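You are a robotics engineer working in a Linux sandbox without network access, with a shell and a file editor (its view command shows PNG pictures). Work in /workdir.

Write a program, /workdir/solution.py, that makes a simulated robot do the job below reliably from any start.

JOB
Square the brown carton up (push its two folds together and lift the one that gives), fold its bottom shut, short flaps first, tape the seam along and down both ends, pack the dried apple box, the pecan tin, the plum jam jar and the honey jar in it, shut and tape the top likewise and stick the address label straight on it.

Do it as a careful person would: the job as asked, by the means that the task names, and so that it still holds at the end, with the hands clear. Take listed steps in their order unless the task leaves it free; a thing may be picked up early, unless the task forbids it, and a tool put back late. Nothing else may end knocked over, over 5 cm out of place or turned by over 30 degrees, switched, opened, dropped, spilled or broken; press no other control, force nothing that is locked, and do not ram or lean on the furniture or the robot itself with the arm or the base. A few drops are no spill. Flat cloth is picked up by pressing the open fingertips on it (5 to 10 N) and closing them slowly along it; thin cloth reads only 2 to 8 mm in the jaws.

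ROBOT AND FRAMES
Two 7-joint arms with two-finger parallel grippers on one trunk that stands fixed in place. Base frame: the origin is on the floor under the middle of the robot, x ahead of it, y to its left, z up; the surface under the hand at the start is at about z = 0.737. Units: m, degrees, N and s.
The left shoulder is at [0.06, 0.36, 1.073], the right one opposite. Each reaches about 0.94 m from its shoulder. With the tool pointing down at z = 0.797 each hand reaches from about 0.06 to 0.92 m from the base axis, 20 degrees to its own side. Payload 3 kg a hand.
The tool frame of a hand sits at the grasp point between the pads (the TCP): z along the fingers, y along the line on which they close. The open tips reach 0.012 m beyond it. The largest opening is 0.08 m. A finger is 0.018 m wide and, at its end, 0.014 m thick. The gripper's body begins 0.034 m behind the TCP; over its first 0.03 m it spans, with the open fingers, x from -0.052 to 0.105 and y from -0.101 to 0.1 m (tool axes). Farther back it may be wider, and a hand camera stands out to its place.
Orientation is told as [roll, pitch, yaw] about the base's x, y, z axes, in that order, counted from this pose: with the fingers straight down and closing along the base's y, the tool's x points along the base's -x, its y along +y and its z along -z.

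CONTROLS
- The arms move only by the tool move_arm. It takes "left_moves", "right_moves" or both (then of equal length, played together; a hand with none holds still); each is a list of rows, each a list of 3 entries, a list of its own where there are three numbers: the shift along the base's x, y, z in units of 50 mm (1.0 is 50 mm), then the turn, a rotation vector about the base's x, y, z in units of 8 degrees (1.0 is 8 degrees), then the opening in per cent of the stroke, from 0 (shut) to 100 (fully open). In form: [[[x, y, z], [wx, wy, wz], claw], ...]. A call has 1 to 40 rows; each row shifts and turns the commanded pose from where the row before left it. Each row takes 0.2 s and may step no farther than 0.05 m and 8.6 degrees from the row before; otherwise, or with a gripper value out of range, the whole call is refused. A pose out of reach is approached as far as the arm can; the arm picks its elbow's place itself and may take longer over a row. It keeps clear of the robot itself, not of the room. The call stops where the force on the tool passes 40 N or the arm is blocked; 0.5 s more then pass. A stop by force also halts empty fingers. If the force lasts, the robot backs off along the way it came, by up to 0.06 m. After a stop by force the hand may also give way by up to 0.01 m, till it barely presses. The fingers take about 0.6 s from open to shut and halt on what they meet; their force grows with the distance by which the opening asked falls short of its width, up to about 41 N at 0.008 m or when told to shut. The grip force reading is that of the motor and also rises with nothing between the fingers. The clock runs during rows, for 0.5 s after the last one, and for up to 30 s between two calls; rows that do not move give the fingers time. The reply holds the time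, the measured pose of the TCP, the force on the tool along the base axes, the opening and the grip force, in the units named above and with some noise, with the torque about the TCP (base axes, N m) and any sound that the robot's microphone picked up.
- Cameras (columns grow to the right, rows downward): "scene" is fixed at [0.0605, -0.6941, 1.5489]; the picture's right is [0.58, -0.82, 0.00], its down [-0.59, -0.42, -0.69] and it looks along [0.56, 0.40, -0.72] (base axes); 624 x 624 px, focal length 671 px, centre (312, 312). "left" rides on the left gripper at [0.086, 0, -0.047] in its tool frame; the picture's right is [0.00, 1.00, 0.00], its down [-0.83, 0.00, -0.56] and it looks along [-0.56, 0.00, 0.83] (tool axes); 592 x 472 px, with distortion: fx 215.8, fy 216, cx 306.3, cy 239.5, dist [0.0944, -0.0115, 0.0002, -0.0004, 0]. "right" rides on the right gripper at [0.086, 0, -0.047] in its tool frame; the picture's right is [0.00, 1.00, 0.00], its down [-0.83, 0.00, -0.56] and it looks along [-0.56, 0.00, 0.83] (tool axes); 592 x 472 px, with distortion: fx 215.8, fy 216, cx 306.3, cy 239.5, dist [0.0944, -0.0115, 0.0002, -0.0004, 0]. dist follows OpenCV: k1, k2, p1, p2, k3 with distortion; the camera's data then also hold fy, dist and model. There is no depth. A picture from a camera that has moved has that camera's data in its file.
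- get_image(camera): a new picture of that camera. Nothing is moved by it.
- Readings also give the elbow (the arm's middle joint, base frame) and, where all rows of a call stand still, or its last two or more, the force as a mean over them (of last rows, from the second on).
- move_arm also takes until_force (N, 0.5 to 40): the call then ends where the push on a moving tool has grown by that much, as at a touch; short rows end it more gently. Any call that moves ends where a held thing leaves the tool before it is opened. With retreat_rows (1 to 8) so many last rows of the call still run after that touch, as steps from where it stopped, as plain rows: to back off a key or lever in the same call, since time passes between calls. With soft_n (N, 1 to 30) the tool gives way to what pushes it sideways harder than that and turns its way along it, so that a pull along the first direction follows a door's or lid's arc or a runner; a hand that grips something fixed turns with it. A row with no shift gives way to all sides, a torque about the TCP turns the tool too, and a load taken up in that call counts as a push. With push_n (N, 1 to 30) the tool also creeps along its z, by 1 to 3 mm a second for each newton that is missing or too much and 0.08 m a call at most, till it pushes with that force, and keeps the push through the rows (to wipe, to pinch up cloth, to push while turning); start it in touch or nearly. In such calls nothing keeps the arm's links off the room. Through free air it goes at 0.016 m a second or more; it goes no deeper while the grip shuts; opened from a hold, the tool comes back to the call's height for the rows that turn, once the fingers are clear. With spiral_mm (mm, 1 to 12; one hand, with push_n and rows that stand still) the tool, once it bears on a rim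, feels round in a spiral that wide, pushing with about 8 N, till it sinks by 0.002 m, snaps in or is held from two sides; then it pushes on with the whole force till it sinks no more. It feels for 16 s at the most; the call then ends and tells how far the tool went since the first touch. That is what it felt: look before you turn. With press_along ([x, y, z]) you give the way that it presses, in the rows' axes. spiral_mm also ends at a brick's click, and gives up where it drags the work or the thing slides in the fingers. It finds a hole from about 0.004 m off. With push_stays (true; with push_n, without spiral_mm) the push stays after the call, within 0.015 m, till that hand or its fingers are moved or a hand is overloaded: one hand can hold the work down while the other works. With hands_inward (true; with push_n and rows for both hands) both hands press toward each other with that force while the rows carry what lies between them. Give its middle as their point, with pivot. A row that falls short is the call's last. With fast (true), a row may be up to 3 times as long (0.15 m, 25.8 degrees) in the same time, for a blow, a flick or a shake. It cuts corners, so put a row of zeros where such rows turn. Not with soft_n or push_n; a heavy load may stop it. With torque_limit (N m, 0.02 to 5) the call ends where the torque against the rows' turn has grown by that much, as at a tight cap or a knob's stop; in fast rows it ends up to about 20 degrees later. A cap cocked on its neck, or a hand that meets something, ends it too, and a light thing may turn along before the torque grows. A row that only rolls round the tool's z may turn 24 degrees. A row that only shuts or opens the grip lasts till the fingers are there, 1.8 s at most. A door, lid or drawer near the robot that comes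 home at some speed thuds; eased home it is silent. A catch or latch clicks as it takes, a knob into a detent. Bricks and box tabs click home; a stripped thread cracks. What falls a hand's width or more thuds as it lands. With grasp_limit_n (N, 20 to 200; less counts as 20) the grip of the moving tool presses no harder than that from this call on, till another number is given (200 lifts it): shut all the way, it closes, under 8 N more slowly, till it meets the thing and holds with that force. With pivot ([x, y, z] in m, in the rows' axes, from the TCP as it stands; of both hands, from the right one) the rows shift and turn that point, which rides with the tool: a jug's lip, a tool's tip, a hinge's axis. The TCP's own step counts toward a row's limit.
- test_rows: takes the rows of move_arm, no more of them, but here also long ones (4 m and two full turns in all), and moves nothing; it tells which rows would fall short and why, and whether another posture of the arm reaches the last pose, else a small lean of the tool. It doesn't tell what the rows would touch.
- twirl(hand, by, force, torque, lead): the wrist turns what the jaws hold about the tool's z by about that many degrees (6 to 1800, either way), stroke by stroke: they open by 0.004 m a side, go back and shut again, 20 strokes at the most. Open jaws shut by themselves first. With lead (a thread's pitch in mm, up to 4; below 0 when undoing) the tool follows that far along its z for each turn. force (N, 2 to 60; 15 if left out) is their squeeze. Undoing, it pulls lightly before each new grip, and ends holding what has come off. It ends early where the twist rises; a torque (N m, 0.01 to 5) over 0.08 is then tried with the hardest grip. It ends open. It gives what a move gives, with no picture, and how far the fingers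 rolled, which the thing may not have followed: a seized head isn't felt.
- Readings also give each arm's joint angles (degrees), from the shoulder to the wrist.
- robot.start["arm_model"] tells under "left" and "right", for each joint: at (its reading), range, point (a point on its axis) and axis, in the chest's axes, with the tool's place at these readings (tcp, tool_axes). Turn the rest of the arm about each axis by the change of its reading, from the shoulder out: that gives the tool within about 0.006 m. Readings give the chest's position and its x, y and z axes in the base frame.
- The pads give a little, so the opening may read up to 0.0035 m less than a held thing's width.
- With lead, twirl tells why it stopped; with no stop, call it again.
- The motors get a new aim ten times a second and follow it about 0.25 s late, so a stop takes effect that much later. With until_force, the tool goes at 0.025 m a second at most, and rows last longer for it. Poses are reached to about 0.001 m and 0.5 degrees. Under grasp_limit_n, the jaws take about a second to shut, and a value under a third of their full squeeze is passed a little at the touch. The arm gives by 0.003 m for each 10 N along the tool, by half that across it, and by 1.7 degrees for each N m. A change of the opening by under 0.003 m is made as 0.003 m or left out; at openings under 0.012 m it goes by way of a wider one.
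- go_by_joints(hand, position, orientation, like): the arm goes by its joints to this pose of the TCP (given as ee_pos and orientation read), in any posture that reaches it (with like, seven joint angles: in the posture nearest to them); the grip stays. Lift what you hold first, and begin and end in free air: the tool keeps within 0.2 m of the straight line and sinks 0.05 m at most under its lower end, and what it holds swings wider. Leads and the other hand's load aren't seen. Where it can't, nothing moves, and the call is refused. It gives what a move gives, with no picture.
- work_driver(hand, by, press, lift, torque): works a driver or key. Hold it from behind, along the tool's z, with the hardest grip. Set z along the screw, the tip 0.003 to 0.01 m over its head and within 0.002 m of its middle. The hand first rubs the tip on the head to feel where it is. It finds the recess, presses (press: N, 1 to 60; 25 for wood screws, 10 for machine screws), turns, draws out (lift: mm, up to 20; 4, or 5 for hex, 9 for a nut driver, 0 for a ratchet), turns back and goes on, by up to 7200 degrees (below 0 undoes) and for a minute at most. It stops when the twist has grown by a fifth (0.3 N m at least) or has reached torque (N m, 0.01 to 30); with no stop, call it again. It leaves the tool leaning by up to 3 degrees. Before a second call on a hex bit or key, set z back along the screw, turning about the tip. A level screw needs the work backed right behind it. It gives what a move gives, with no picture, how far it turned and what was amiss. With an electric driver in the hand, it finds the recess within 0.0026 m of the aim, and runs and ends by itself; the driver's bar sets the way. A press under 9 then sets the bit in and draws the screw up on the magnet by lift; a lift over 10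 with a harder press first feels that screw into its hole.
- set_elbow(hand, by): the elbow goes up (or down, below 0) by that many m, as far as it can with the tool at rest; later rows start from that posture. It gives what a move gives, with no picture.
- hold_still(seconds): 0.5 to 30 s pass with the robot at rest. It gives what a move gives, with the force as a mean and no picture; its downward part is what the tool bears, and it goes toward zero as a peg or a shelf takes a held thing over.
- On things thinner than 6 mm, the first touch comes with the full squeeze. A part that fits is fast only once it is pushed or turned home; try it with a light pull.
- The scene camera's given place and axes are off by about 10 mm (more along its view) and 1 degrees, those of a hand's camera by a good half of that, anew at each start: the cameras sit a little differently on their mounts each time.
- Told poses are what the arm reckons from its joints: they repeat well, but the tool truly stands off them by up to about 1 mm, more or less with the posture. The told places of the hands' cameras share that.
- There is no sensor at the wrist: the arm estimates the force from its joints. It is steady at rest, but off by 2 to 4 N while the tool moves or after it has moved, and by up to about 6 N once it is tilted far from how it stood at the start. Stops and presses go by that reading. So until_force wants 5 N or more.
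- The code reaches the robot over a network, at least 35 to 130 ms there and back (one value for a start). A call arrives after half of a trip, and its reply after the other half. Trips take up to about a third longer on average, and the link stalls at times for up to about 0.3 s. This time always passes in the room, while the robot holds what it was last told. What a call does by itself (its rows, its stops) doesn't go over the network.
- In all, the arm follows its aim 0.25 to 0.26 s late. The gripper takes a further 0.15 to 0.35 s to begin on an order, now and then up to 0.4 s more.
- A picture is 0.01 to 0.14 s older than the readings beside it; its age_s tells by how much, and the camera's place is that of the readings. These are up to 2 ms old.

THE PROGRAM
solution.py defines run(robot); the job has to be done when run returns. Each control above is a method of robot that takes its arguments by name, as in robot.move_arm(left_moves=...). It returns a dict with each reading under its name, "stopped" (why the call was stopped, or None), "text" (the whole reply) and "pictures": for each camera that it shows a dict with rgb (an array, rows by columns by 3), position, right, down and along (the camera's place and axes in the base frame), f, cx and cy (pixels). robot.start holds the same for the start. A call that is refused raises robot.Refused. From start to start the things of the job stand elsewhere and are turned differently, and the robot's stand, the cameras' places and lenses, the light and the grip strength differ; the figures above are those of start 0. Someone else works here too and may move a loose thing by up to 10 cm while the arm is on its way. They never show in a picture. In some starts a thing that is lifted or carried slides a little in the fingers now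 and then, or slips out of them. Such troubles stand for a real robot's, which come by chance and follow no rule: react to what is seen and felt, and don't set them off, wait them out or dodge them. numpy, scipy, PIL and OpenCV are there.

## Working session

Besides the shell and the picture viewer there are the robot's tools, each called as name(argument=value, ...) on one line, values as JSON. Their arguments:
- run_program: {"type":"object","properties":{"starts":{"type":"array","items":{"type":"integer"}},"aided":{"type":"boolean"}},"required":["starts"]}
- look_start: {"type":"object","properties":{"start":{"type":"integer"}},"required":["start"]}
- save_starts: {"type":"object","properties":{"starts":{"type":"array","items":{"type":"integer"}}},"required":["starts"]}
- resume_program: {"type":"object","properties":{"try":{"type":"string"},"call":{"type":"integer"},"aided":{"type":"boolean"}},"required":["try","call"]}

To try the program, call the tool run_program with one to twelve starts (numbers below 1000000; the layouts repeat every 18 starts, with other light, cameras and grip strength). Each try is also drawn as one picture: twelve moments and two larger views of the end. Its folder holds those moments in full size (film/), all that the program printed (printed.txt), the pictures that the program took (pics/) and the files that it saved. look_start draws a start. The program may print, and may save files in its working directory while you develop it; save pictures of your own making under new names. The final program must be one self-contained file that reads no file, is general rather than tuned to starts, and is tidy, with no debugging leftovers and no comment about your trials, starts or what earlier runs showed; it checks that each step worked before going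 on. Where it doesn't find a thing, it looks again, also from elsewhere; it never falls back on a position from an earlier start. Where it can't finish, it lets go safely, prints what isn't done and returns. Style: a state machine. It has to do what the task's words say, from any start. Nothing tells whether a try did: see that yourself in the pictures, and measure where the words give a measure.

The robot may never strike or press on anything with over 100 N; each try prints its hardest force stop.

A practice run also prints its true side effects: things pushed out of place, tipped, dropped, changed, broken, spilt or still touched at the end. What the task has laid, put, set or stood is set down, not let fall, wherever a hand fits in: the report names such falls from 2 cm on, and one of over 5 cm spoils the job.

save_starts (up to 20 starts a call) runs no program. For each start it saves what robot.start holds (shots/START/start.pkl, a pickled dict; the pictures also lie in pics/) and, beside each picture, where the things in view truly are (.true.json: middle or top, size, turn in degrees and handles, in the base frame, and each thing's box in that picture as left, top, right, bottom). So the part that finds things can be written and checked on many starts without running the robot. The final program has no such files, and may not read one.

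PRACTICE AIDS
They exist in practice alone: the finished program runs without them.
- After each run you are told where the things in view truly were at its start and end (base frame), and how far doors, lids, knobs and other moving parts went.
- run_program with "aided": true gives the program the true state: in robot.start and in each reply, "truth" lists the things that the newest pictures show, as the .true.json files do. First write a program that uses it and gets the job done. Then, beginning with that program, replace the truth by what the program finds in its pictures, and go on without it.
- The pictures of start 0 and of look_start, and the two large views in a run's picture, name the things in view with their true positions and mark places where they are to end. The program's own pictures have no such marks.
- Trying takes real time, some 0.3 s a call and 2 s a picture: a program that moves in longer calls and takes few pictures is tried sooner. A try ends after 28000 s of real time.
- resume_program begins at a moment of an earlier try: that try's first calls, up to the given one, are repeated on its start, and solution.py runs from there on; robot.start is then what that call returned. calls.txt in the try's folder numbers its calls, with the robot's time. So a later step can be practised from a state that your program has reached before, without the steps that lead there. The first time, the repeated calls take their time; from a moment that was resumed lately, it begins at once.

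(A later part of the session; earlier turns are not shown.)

View /workdir/view/all0.png

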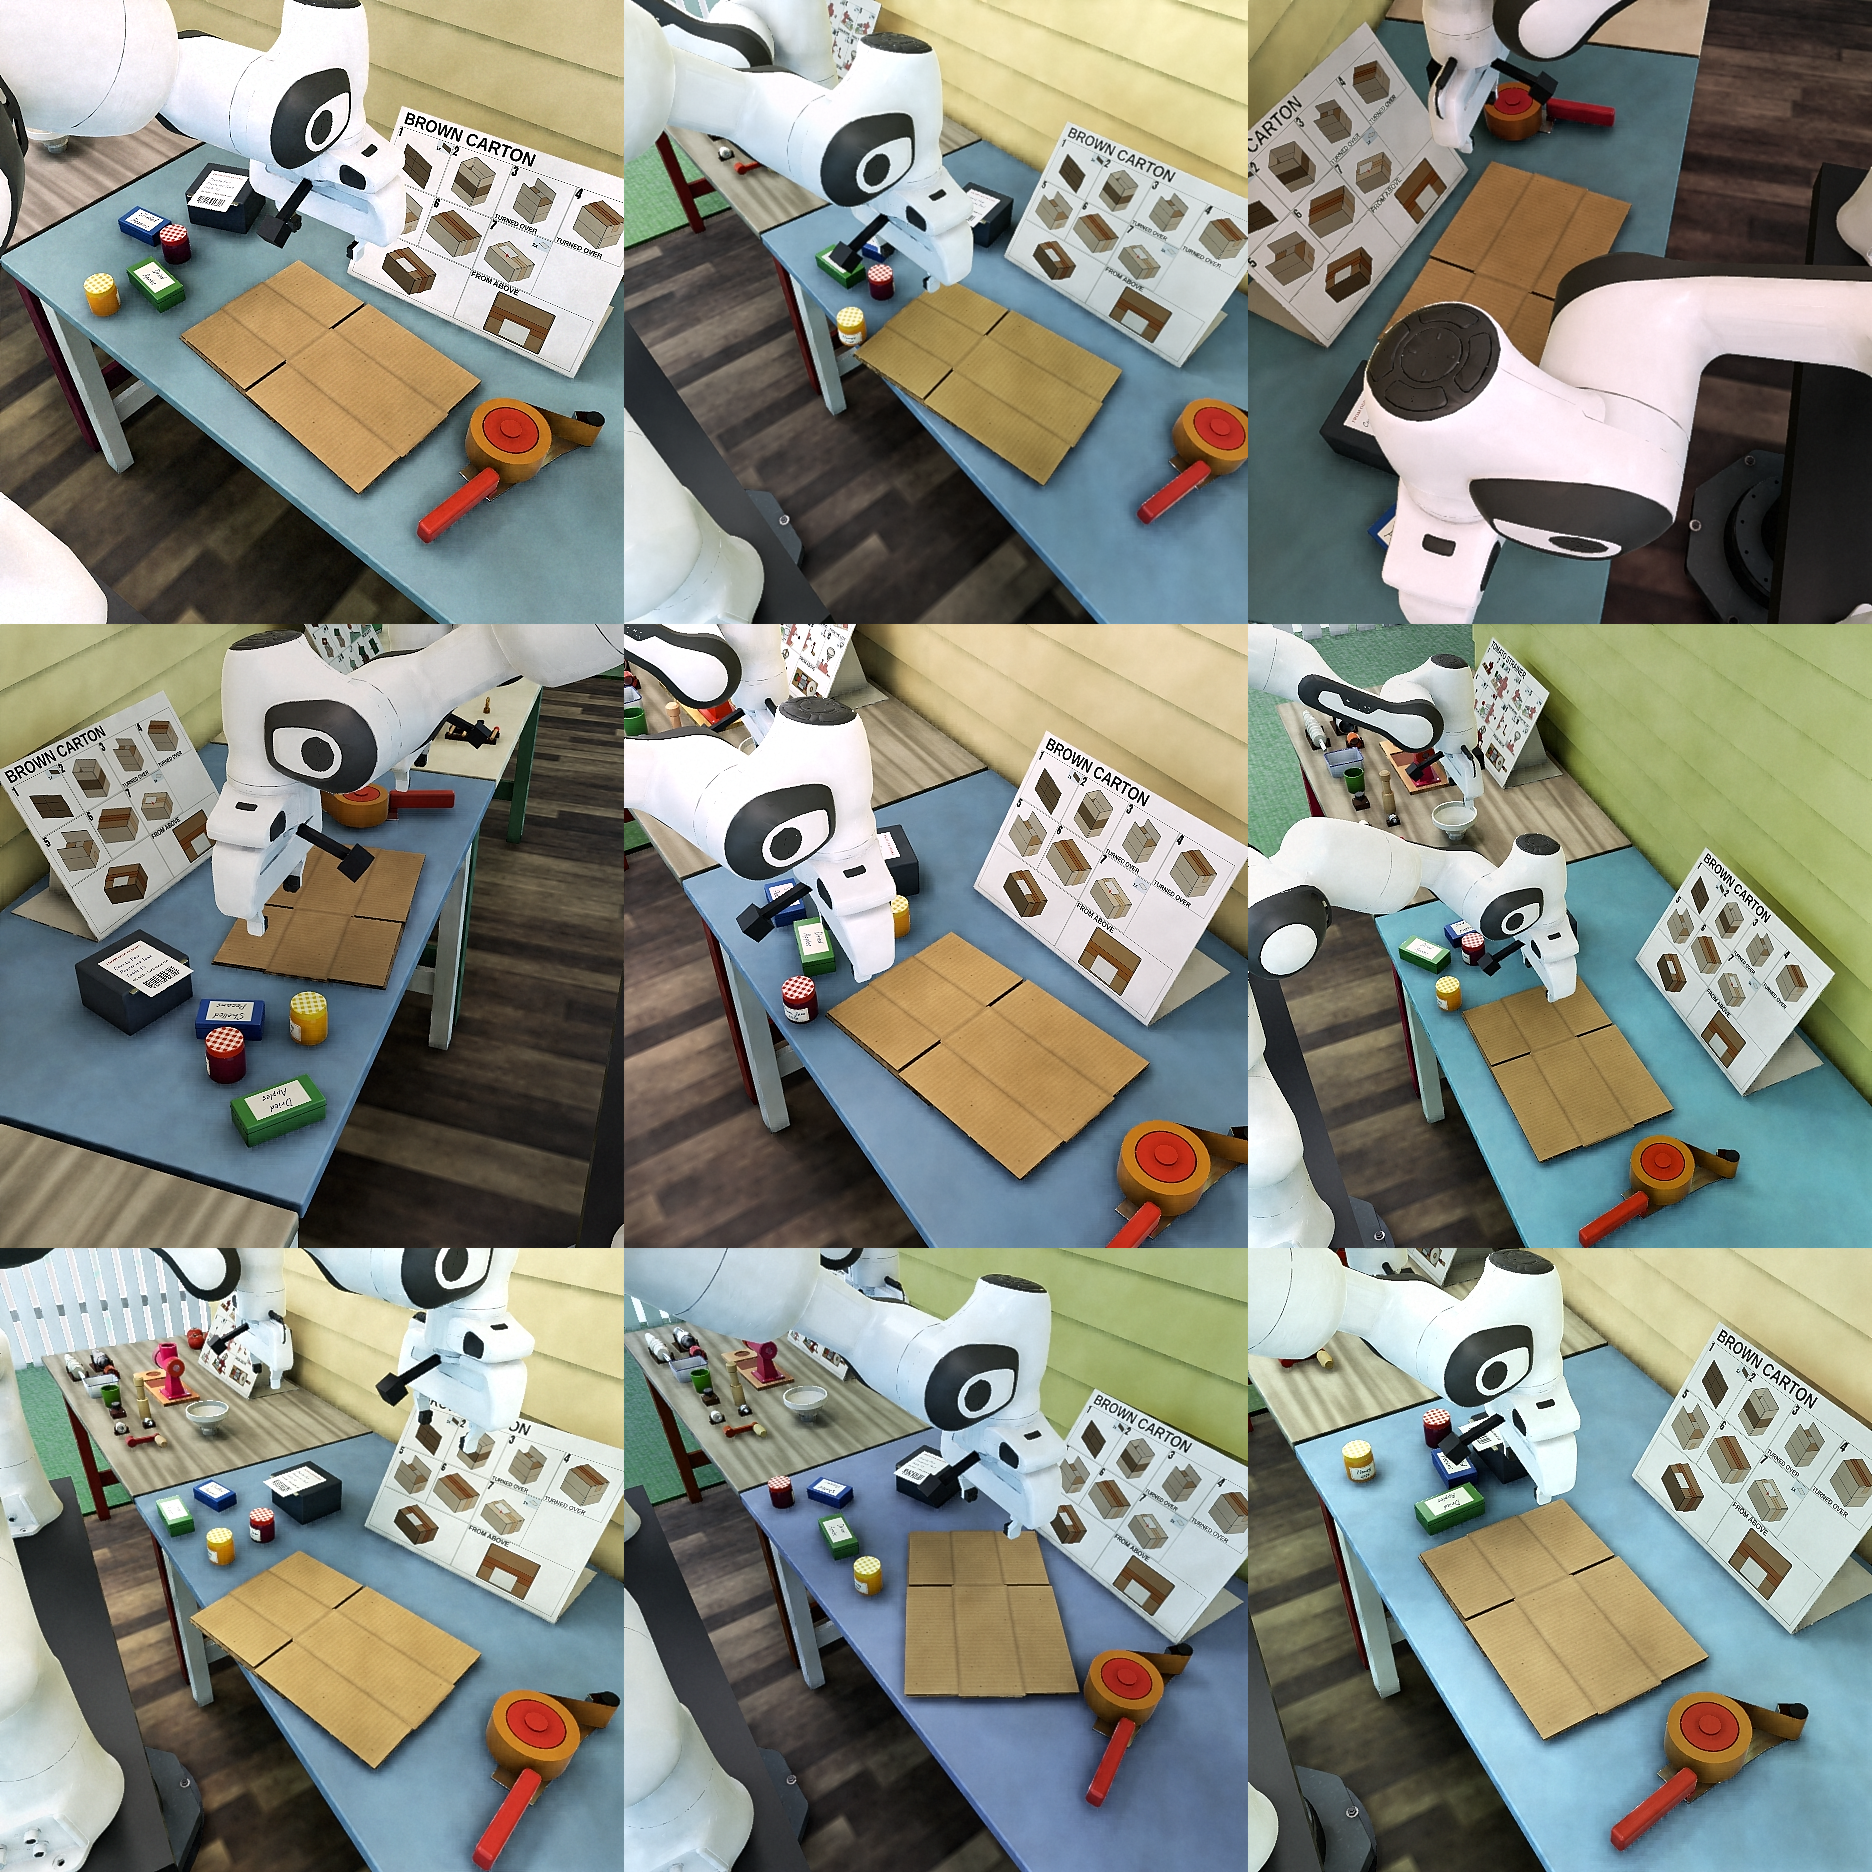

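View /workdir/view/all1.png

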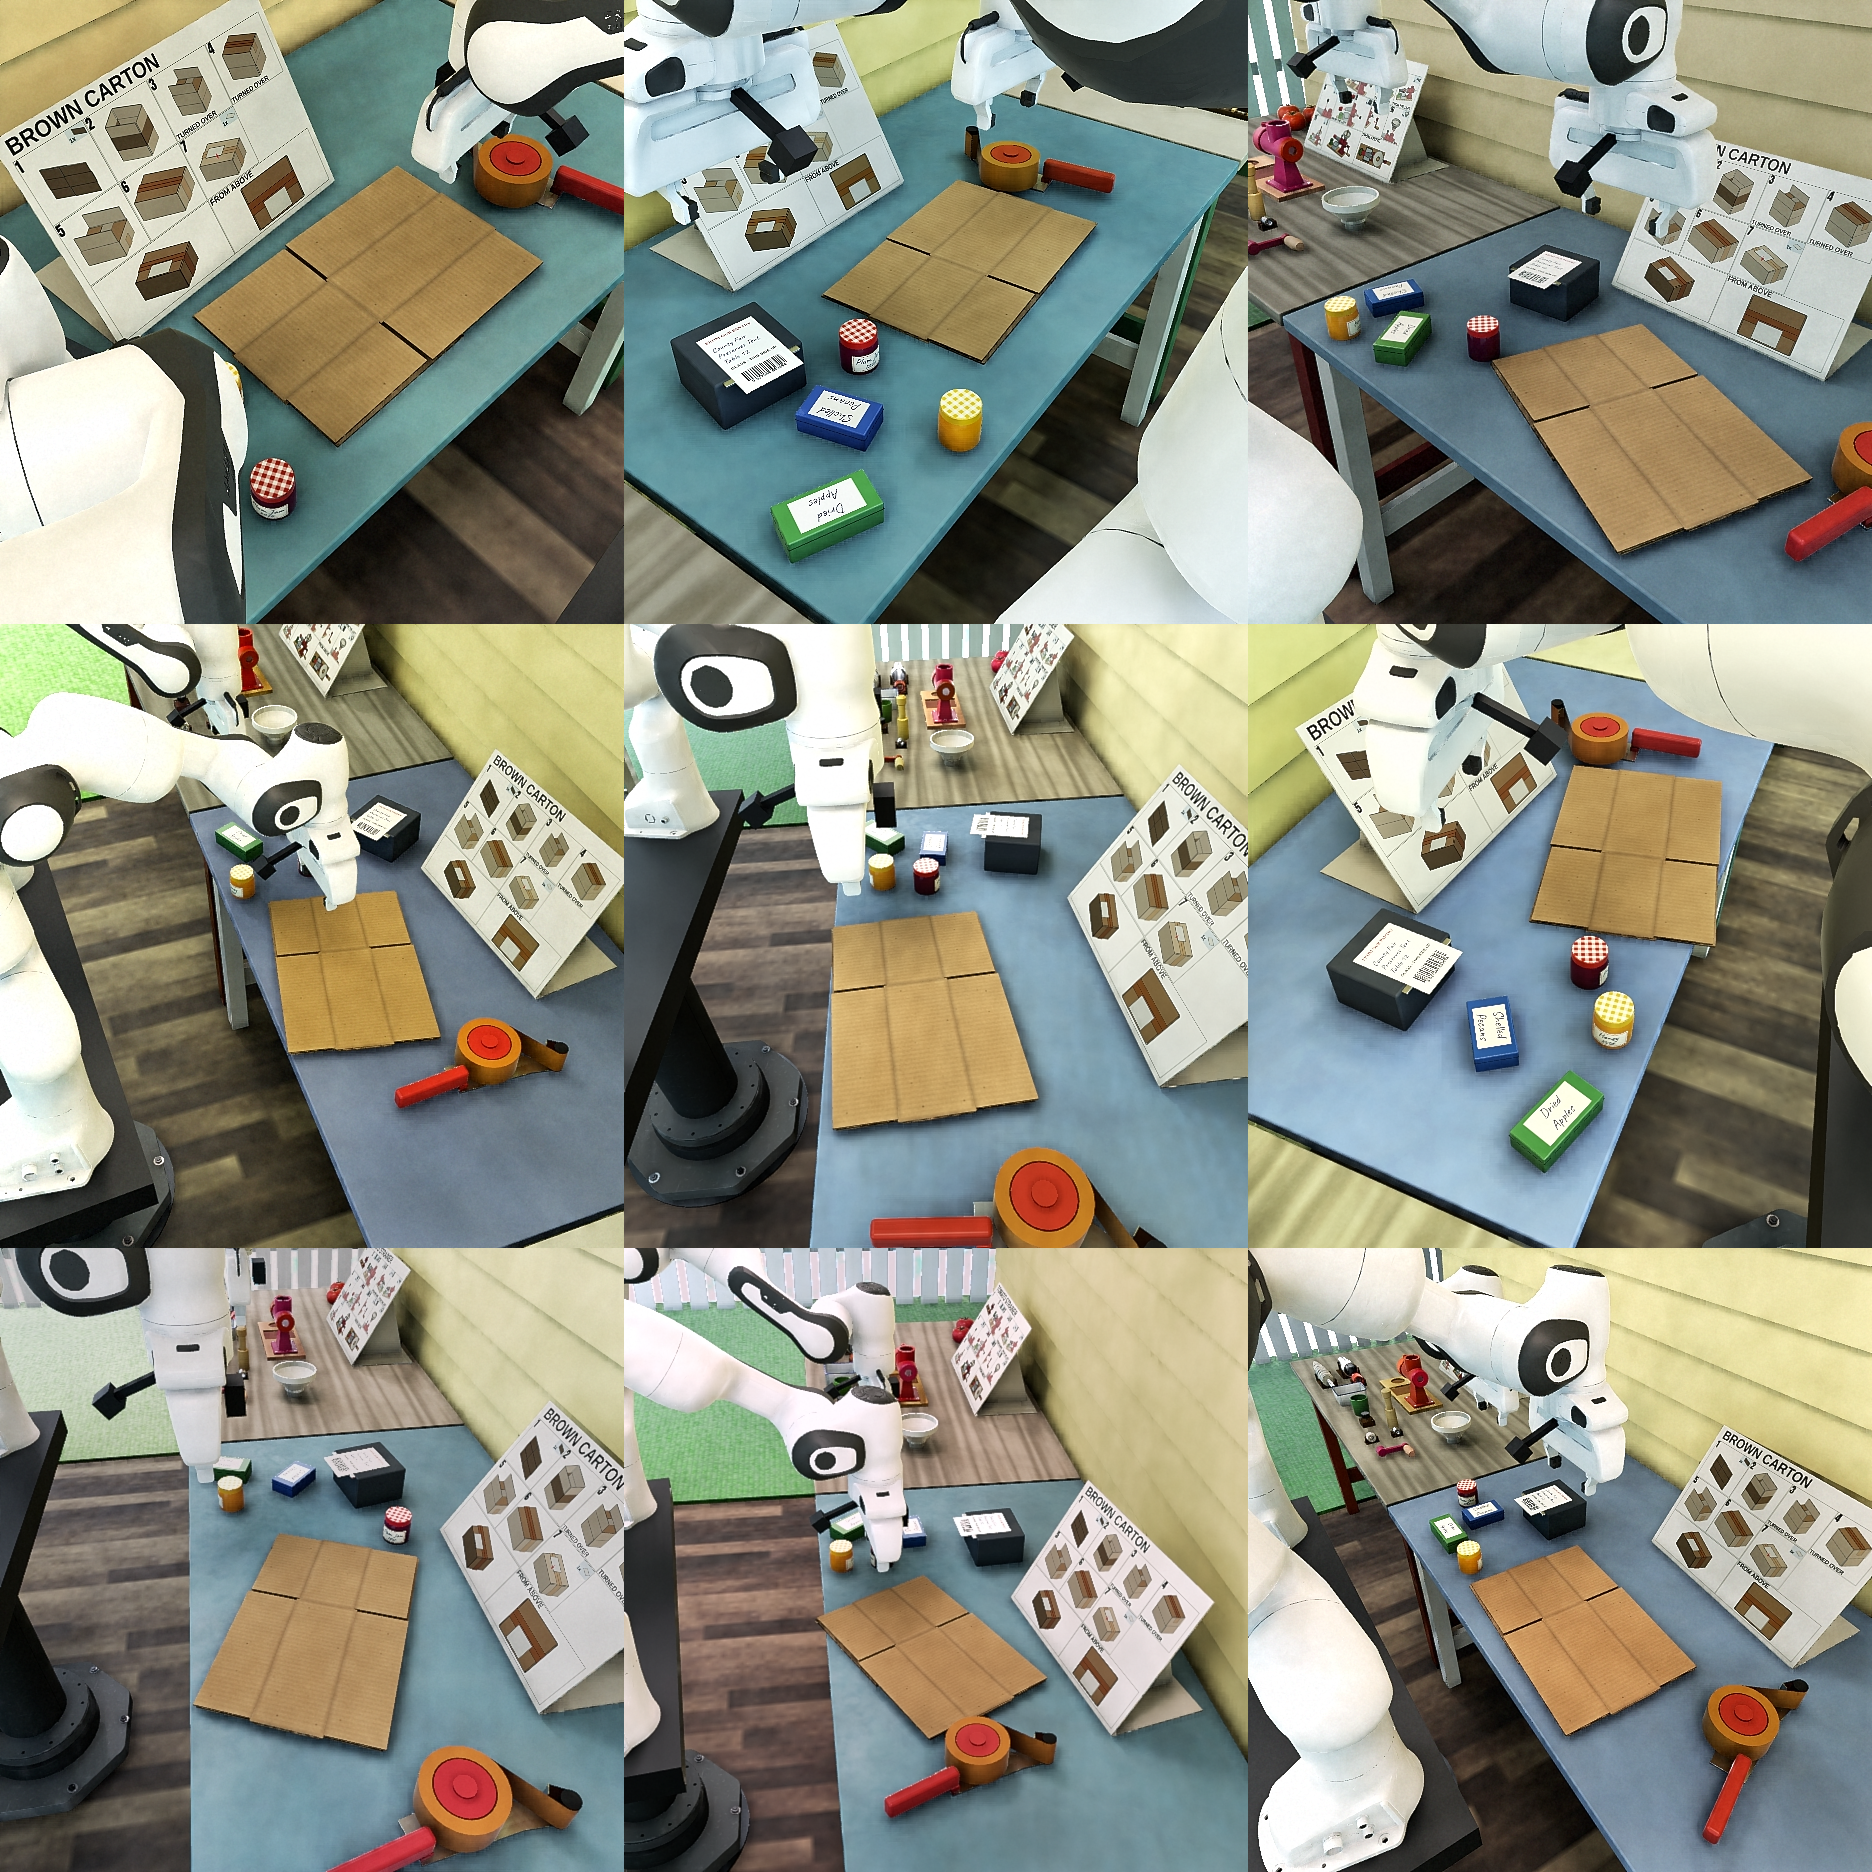

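```bash
cd /workdir; mkdir -p src exp; cat > src/base0.py <<'E'
import numpy as np, cv2, json, pickle
from scipy.spatial.transform import Rotation as Rot

DOWN = np.diag([-1.0, 1.0, -1.0])
def rot(axis, deg):
    a = {'x': [1,0,0], 'y': [0,1,0], 'z': [0,0,1]}[axis] if isinstance(axis, str) else axis
    a = np.asarray(a, float)
    return Rot.from_rotvec(a/np.linalg.norm(a)*np.radians(deg)).as_matrix()
def rpy2R(o): return Rot.from_euler('xyz', o, degrees=True).as_matrix() @ DOWN
def R2rpy(R): return Rot.from_matrix(R @ DOWN).as_euler('xyz', degrees=True)
def V(*a): return np.array(a, float)

class Bot:
    def __init__(s, robot):
        s.r = robot; s.last = robot.start
        s.claw = {h: min(100, robot.start[h+'_grip_width']/0.08*100) for h in ('left','right')}
    def pos(s, h): return np.array(s.last[h+'_ee_pos'])
    def R(s, h): return rpy2R(s.last[h+'_orientation'])
    def rows(s, h, p, R, n, claw):
        dp = (p - s.pos(h))/n/0.05
        dr = np.degrees(Rot.from_matrix(R @ s.R(h).T).as_rotvec())/n/8
        return [[dp.tolist(), dr.tolist(), claw]]*n
    def move(s, h, p=None, R=None, claw=None, step=0.04, **kw):
        p = s.pos(h) if p is None else np.array(p, float)
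        R = s.R(h) if R is None else R
        if claw is not None: s.claw[h] = claw
        ang = np.degrees(Rot.from_matrix(R @ s.R(h).T).magnitude())
        n = int(max(1, np.ceil(np.linalg.norm(p-s.pos(h))/step), np.ceil(ang/7.5)))
        n = min(n, 40)
        s.last = s.r.move_arm(**{h+'_moves': s.rows(h, p, R, n, s.claw[h])}, **kw)
        print('move', h, p.round(3), '->', s.pos(h), s.last[h+'_orientation'], s.last[h+'_force'], s.last['stopped'], list(s.last['pictures']), s.last['t'])
        return s.last
E
cat src/base0.py > solution.py; cat >> solution.py <<'E'
def run(robot):
    import os, time
    print(os.getcwd(), [a for a in dir(robot) if not a.startswith('_')])
    b = Bot(robot)
    seen = {}
    def pic(h):
        t=time.time()
        r = robot.get_image(camera=h)
        print('pic', time.time()-t)
        tr = r.get('truth')
        tr = tr['things'] if isinstance(tr, dict) else tr
        for t in tr or []:
            if t['name'] not in seen:
                seen[t['name']] = t; print(t)
        return r
    b.move('right', [0.55,-0.65,1.0], rpy2R([0,34,0])); r=pic('right'); print(r['text']); print(b.last['text'])
    b.move('right', [0.58,-0.65,0.86], rpy2R([0,34,0])); pic('right')
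    b.move('right', [0.66,-0.72,0.85], rpy2R([0,34,0])); pic('right')
    b.move('right', [0.60,-0.80,0.90], rpy2R([0,0,90])); 
    b.move('right', [0.60,-0.80,0.80], rpy2R([0,-10,90])); pic('right'); pic('scene')
    b.move('right', [0.60,-0.80,0.95], rpy2R([0,0,0])); 
    b.move('right', [0.62,-0.55,0.90], rpy2R([0,0,-90])); 
    b.move('right', [0.64,-0.58,0.82], rpy2R([0,-10,-90])); pic('right')
    b.move('right', [0.62,-0.55,0.95], rpy2R([0,0,0])); 
    b.move('right', [0.72,-0.33,1.0], rpy2R([0,-20,-10])); pic('right')
    b.move('right', [0.45,-0.55,1.1], rpy2R([0,0,0]));
    b.move('left', [0.70,0.04,0.92], rpy2R([0,10,18])); pic('left')
    b.move('left', [0.68,0.03,0.85], rpy2R([0,-20,18])); pic('left'); pic('scene')
E
```

```text
(no output)
```

run_program(starts=[0], aided=true)

```text
start 0: the program ran to its end; ended at 29 s after 23 calls; force stops 0; side effects: none; picture: runs/002_start0/film.png
truly, at the start (base frame, m): brown carton middle [0.626, -0.223, 0.739], turned -100.0 degrees; dried apple box middle [0.572, 0.027, 0.754], turned -103.0 degrees; brown carton inside top [0.582, -0.215, 0.826], turned -100.0 degrees; pecan tin middle [0.679, 0.162, 0.752], turned -87.0 degrees; plum jam jar middle [0.661, 0.063, 0.766], turned 106.0 degrees; honey jar middle [0.492, 0.071, 0.766], turned 81.0 degrees; address label middle [0.788, 0.063, 0.812], turned -72.0 degrees; brown carton back wall middle [0.596, -0.39, 0.749], turned to 178.0 degrees (shut 90.0, open 0.0); brown carton back bottom flap middle [0.503, -0.374, 0.749], turned to 0.0 degrees (shut 90.0, open 0.0); brown carton right wall middle [0.59, -0.425, 0.742], turned to 2.0 degrees (shut 90.0, open 0.0); brown carton right bottom flap middle [0.501, -0.409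, 0.742], turned to -0.0 degrees (shut 90.0, open 0.0); brown carton back top flap middle [0.688, -0.407, 0.749], turned to 0.0 degrees (shut 90.0, open 0.0); brown carton front bottom flap middle [0.533, -0.207, 0.739], turned to 0.0 degrees (shut 90.0, open 0.0); brown carton left wall middle [0.632, -0.189, 0.746], turned to 2.0 degrees (shut 90.0, open 0.0); brown carton right top flap middle [0.678, -0.441, 0.742], turned to -0.0 degrees (shut 90.0, open 0.0); brown carton left bottom flap middle [0.543, -0.173, 0.746], turned to 0.0 degrees (shut 90.0, open 0.0)
truly, at the end (base frame, m): brown carton middle [0.626, -0.223, 0.739], turned -100.0 degrees; dried apple box middle [0.572, 0.027, 0.754], turned -103.0 degrees; brown carton inside top [0.582, -0.215, 0.826], turned -100.0 degrees; pecan tin middle [0.679, 0.162, 0.752], turned -87.0 degrees; plum jam jar middle [0.661, 0.063, 0.766], turned 106.0 degrees; honey jar middle [0.492, 0.071, 0.766], turned 81.0 degrees; address label middle [0.788, 0.063, 0.812], turned -72.0 degrees; label feeder middle [0.812, 0.071, 0.775], turned -72.0 degrees; brown carton left wall middle [0.632, -0.189, 0.746], turned to 2.0 degrees (shut 90.0, open 0.0); brown carton left top flap middle [0.72, -0.205, 0.746], turned to 0.0 degrees (shut 90.0, open 0.0); brown carton left bottom flap middle [0.543, -0.173, 0.746], turned to 0.0 degrees (shut 90.0, open 0.0); brown carton front top flap middle [0.718, -0.24, 0.739], turned to 0.0 degrees (shut 90.0, open 0.0); brown carton front bottom flap middle [0.533, -0.207, 0.739], turned to 0.0 degrees (shut 90.0, open 0.0); red tape gun middle [0.584, -0.607, 0.766], turned -16.0 degrees; brown carton right bottom flap middle [0.501, -0.409, 0.742], turned to -0.0 degrees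 (shut 90.0, open 0.0); brown carton back bottom flap middle [0.503, -0.374, 0.749], turned to 0.0 degrees (shut 90.0, open 0.0)
truly, parts that move: brown carton back wall turns from 90 (shut) to 0 (open) degrees: 178 at the start, 178 to 178 on the way, 178 at the end; brown carton back bottom flap turns from 90 (shut) to 0 (open) degrees: 0 at the start, 0 to 0 on the way, 0 at the end; brown carton right wall turns from 90 (shut) to 0 (open) degrees: 2 at the start, 2 to 2 on the way, 2 at the end; brown carton right bottom flap turns from 90 (shut) to 0 (open) degrees: -0 at the start, -0 to -0 on the way, -0 at the end; brown carton back top flap turns from 90 (shut) to 0 (open) degrees: 0 at the start, 0 to 0 on the way, 0 at the end; brown carton front bottom flap turns from 90 (shut) to 0 (open) degrees: 0 at the start, 0 to 0 on the way, 0 at the end; brown carton left wall turns from 90 (shut) to 0 (open) degrees: 2 at the start, 2 to 2 on the way, 2 at the end; brown carton right top flap turns from 90 (shut) to 0 (open) degrees: -0 at the start, -0 to -0 on the way, -0 at the end
e [] 3.8
pic 0.4334075450897217
move right [ 0.66 -0.72  0.85] -> [ 0.6573 -0.7164  0.8513] [-0.2, 33.6, 0.1] [-1.4, 0.0, -1.4] None [] 5.2
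pic 0.5580451488494873
move right [ 0.6 -0.8  0.9] -> [ 0.5989 -0.7996  0.8984] [0.2, 0.1, 90.4] [1.4, 0.6, -2.1] None [] 8.5
move right [ 0.6 -0.8  0.8] -> [ 0.5999 -0.8     0.7991] [-0.1, -10.0, 90.0] [-0.7, -0.9, -1.2] None [] 9.8
pic 0.5545909404754639
pic 0.40348100662231445
move right [ 0.6  -0.8   0.95] -> [ 0.6004 -0.7997  0.9499] [0.2, 0.0, -0.4] [0.5, -1.9, -4.8] None [] 13.0
move right [ 0.62 -0.55  0.9 ] -> [ 0.6193 -0.5506  0.8998] [0.1, 0.1, -89.9] [-0.1, -1.2, -0.6] None [] 16.1
move right [ 0.64 -0.58  0.82] -> [ 0.6404 -0.5799  0.8209] [-0.2, -10.0, -90.0] [0.2, 0.6, -1.3] None [] 17.3
pic 0.863990068435669
{'name': 'brown carton front top flap', 'centre': [0.718, -0.24, 0.739], 'handles': [[0.752, -0.246, 0.739]], 'moves': 'turns', 'axis': [-0.18, -0.98, 0.0], 'pivot': [0.676, -0.232, 0.739], 'now': 0.0, 'shut_open': [90.0, 0.0]}
{'name': 'brown carton left top flap', 'centre': [0.72, -0.205, 0.746], 'handles': [[0.755, -0.211, 0.746]], 'moves': 'turns', 'axis': [0.18, 0.98, -0.03], 'pivot': [0.678, -0.197, 0.746], 'now': 0.0, 'shut_open': [90.0, 0.0]}
{'name': 'brown carton front bottom flap', 'centre': [0.533, -0.207, 0.739], 'handles': [[0.506, -0.162, 0.739]], 'moves': 'turns', 'axis': [0.18, 0.98, 0.0], 'pivot': [0.576, -0.214, 0.739], 'now': 0.0, 'shut_open': [90.0, 0.0]}
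{'name': 'brown carton left wall', 'centre': [0.632, -0.189, 0.746], 'moves': 'turns', 'axis': [-0.98, 0.18, 0.0], 'pivot': [0.617, -0.272, 0.747], 'now': 2.0, 'shut_open': [90.0, 0.0]}
{'name': 'brown carton left bottom flap', 'centre': [0.543, -0.173, 0.746], 'handles': [[0.504, -0.194, 0.747]], 'moves': 'turns', 'axis': [-0.18, -0.98, 0.03], 'pivot': [0.586, -0.18, 0.746], 'now': 0.0, 'shut_open': [90.0, 0.0]}
move right [ 0.62 -0.55  0.95] -> [ 0.6194 -0.5504  0.9486] [0.3, 0.0, 0.3] [-0.8, 0.1, -2.9] None [] 20.5
move right [ 0.72 -0.33  1.  ] -> [ 0.7199 -0.329   1.0001] [-0.1, -20.1, -10.1] [-1.7, -0.8, -1.1] None [] 22.4
pic 0.5838494300842285
move right [ 0.45 -0.55  1.1 ] -> [ 0.4498 -0.5494  1.1   ] [0.2, -0.3, 0.2] [-0.1, 0.0, -1.1] None [] 25.0
move left [0.7  0.04 0.92] -> [0.6995 0.0395 0.919 ] [0.3, 10.0, 17.7] [0.0, -0.9, -1.7] None [] 27.1
pic 0.5181901454925537
move left [0.68 0.03 0.85] -> [0.6815 0.0306 0.8517] [-0.6, -19.9, 18.5] [1.3, -1.2, 1.0] None [] 28.7
pic 0.5970008373260498
pic 0.40950751304626465
```

```bash
cd /workdir; ls runs/002_start0 runs/002_start0/pics; grep -v "carton" runs/002_start0/printed.txt | cut -c1-600 | head -60; head -5 runs/002_start0/calls.txt | cut -c1-300
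cat > tools/mont.py <<'E'
import sys,glob
from PIL import Image, ImageDraw
# usage: mont.py out cols scale files...
out,cols,sc=sys.argv[1],int(sys.argv[2]),float(sys.argv[3])
fs=sys.argv[4:]
ims=[Image.open(f).convert('RGB') for f in fs]
ims=[i.resize((int(i.width*sc),int(i.height*sc)),Image.LANCZOS) for i in ims]
w=max(i.width for i in ims);h=max(i.height for i in ims)
M=Image.new('RGB',(w*cols,h*((len(ims)+cols-1)//cols)))
for k,i in enumerate(ims):
    ImageDraw.Draw(i).text((3,3),'/'.join(fs[k].split('/')[-3::2]),fill=(255,0,255))
    M.paste(i,((k%cols)*w,(k//cols)*h))
M.save(out)
E
python3 tools/mont.py view/a.png 2 1.5 $(ls runs/002_start0/pics/*right.png | sed -n 2,5p)
```

```text
runs/002_start0:
calls.txt
film
film.png
pics
printed.txt
solution.py

runs/002_start0/pics:
000_left.json
000_left.png
000_right.json
000_right.png
000_scene.json
000_scene.png
002_right.json
002_right.png
004_right.json
004_right.png
007_right.json
007_right.png
010_right.json
010_right.png
011_scene.json
011_scene.png
016_right.json
016_right.png
020_right.json
020_right.png
023_left.json
023_left.png
026_left.json
026_left.png
027_scene.json
027_scene.png
/workdir/runs/002_start0 ['Refused', 'start']
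move right [ 0.55 -0.65  1.  ] -> [ 0.5503 -0.6497  0.9999] [0.3, 34.1, 0.3] [0.6, 1.6, -1.8] None [] 2.4
pic 0.5924828052520752
{'name': 'dried apple box', 'centre': [0.572, 0.027, 0.754], 'size': [0.105, 0.052, 0.034], 'yaw': -103.0, 'tilt': 0, 'foot_top_z': [0.737, 0.771]}
{'name': 'pecan tin', 'centre': [0.679, 0.162, 0.752], 'size': [0.09, 0.054, 0.03], 'yaw': -87.0, 'tilt': 0, 'foot_top_z': [0.737, 0.767]}
{'name': 'plum jam jar', 'centre': [0.661, 0.063, 0.766], 'size': [0.051, 0.051, 0.057], 'yaw': 106.0, 'tilt': 0, 'foot_top_z': [0.737, 0.794]}
{'name': 'honey jar', 'centre': [0.492, 0.071, 0.766], 'size': [0.051, 0.051, 0.057], 'yaw': 81.0, 'tilt': 0, 'foot_top_z': [0.737, 0.794]}
{'name': 'address label', 'centre': [0.788, 0.063, 0.812], 'size': [0.076, 0.114, 0.0], 'yaw': -72.0, 'tilt': 0, 'foot_top_z': [0.812, 0.813]}
{'name': 'red tape gun', 'centre': [0.584, -0.607, 0.766], 'size': [0.307, 0.125, 0.058], 'yaw': -16.0, 'tilt': 0, 'foot_top_z': [0.737, 0.795], 'handles': [[0.489, -0.598, 0.766]]}
{'name': 'label feeder', 'centre': [0.812, 0.071, 0.775], 'size': [0.12, 0.118, 0.075], 'yaw': -72.0, 'tilt': 0, 'foot_top_z': [0.737, 0.812]}
{'name': 'leaflet', 'centre': [0.899, -0.431, 0.87], 'size': [0.42, 0.193, 0.265], 'yaw': -90.0, 'tilt': 0, 'foot_top_z': [0.737, 1.003]}
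taken
t: 2.4
left_ee_pos: [0.5572, 0.2255, 1.0533]
left_orientation: [-0.1, -0.1, 0.1]
left_force: [-0.5, 0.0, 0.8]
left_moment: [-0.09, -0.22, 0.03]
left_grip_width: 0.0801
left_gripper_force: 0.1
left_joint angles: [7.6, -4.5, 7.4, 126.6, 0.7, 57.8, 14.7]
left_elbow: [0.115, 0.342, 1.3941]
right_ee_pos: [0.5503, -0.6497, 0.9999]
right_orientation: [0.3, 34.1, 0.3]
right_force: [0.6, 1.6, -1.8]
right_moment: [-0.26, 0.23, -0.01]
right_grip_width: 0.0801
right_gripper_force: 0.1
right_joint angles: [-15.4, 27.5, -12.3, 90.0, -9.5, 93.6, -26.1]
right_elbow: [0.2649, -0.4349, 1.3159]
right joints allow a turn about the tool's z of: [190.0, -190.0]
chest position: [0.0002, 0.0002, 1.073]
chest axes: [[1.0, -0.0001, 0.0], [0.0001, 1.0, -0.0002], [0.0, 0.0002, 1.0]]
move right [ 0.58 -0.65  0.86] -> [ 0.5798 -0.6508  0.8603] [-0.4, 34.1, -0.6] [0.0, -1.0, -2.3] None [] 3.8
pic 0.4334075450897217
move right [ 0.66 -0.72  0.85] -> [ 0.6573 -0.7164  0.8513] [-0.2, 33.6, 0.1] [-1.4, 0.0, -1.4] None [] 5.2
pic 0.5580451488494873
move right [ 0.6 -0.8  0.9] -> [ 0.5989 -0.7996  0.8984] [0.2, 0.1, 90.4] [1.4, 0.6, -2.1] None [] 8.5
move right [ 0.6 -0.8  0.8] -> [ 0.5999 -0.8     0.7991] [-0.1, -10.0, 90.0] [-0.7, -0.9, -1.2] None [] 9.8
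pic 0.5545909404754639
pic 0.40348100662231445
move right [ 0.6  -0.8   0.95] -> [ 0.6004 -0.7997  0.9499] [0.2, 0.0, -0.4] [0.5, -1.9, -4.8] None [] 13.0
move right [ 0.62 -0.55  0.9 ] -> [ 0.6193 -0.5506  0.8998] [0.1, 0.1, -89.9] [-0.1, -1.2, -0.6] None [] 16.1
move right [ 0.64 -0.58  0.82] -> [ 0.6404 -0.5799  0.8209] [-0.2, -10.0, -90.0] [0.2, 0.6, -1.3] None [] 17.3
pic 0.863990068435669
move right [ 0.62 -0.55  0.95] -> [ 0.6194 -0.5504  0.9486] [0.3, 0.0, 0.3] [-0.8, 0.1, -2.9] None [] 20.5
move right [ 0.72 -0.33  1.  ] -> [ 0.7199 -0.329   1.0001] [-0.1, -20.1, -10.1] [-1.7, -0.8, -1.1] None [] 22.4
pic 0.5838494300842285
move right [ 0.45 -0.55  1.1 ] -> [ 0.4498 -0.5494  1.1   ] [0.2, -0.3, 0.2] [-0.1, 0.0, -1.1] None [] 25.0
move left [0.7  0.04 0.92] -> [0.6995 0.0395 0.919 ] [0.3, 10.0, 17.7] [0.0, -0.9, -1.7] None [] 27.1
pic 0.5181901454925537
move left [0.68 0.03 0.85] -> [0.6815 0.0306 0.8517] [-0.6, -19.9, 18.5] [1.3, -1.2, 1.0] None [] 28.7
pic 0.5970008373260498
pic 0.40950751304626465
1 2.4 s move_arm
2 2.4 s get_image
3 3.8 s move_arm
4 3.8 s get_image
5 5.2 s move_arm
```

View /workdir/view/a.png

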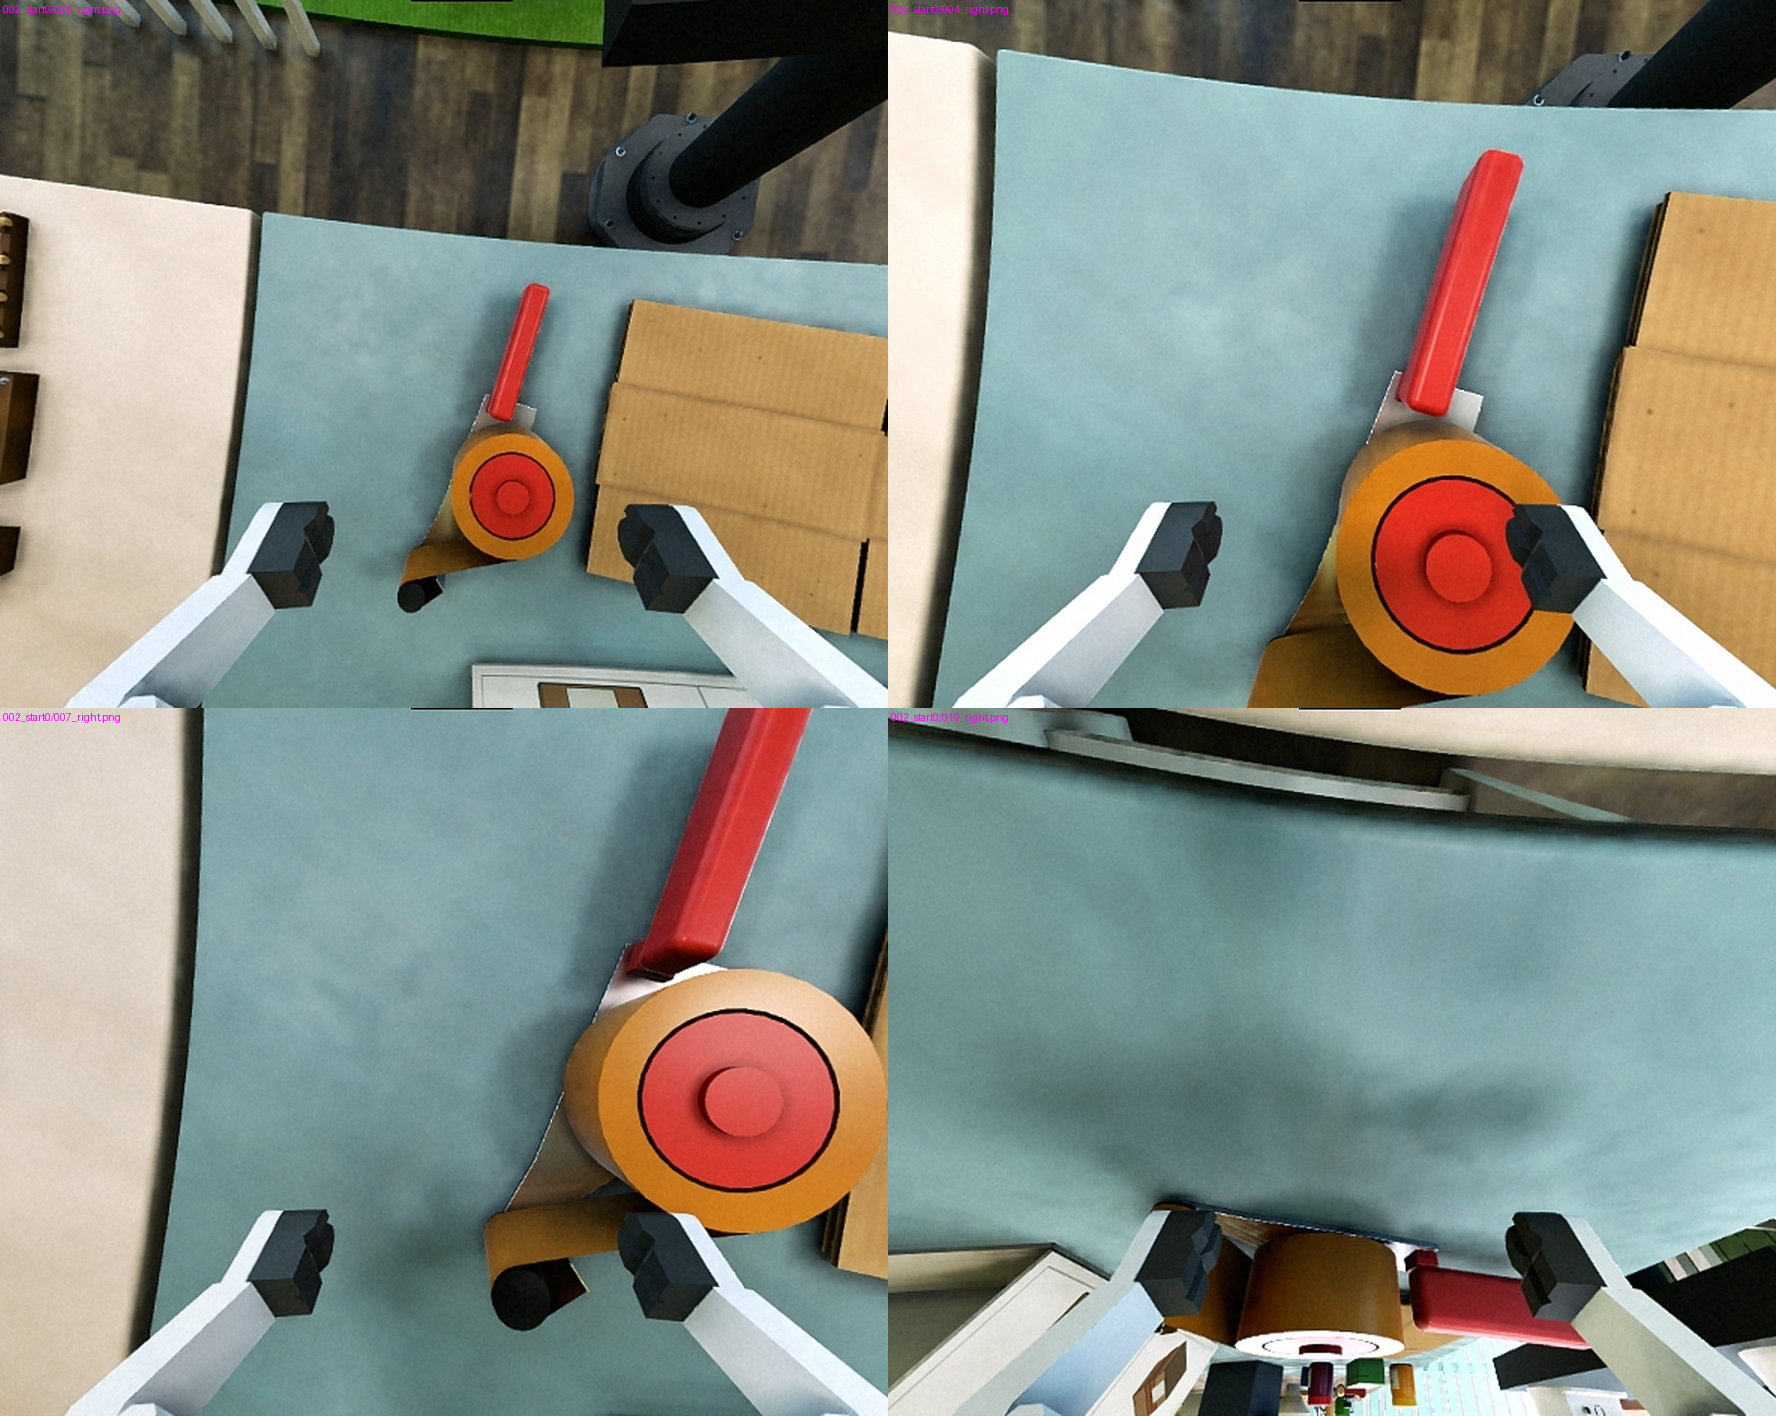

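```bash
cd /workdir; P=runs/002_start0/pics; python3 tools/mont.py view/a.png 2 1.5 $P/016_right.png $P/020_right.png $P/023_left.png $P/026_left.png; python3 -c "
from PIL import Image
Image.open('view/a.png').rotate(180).save('view/a.png')"
```

```text
(no output)
```

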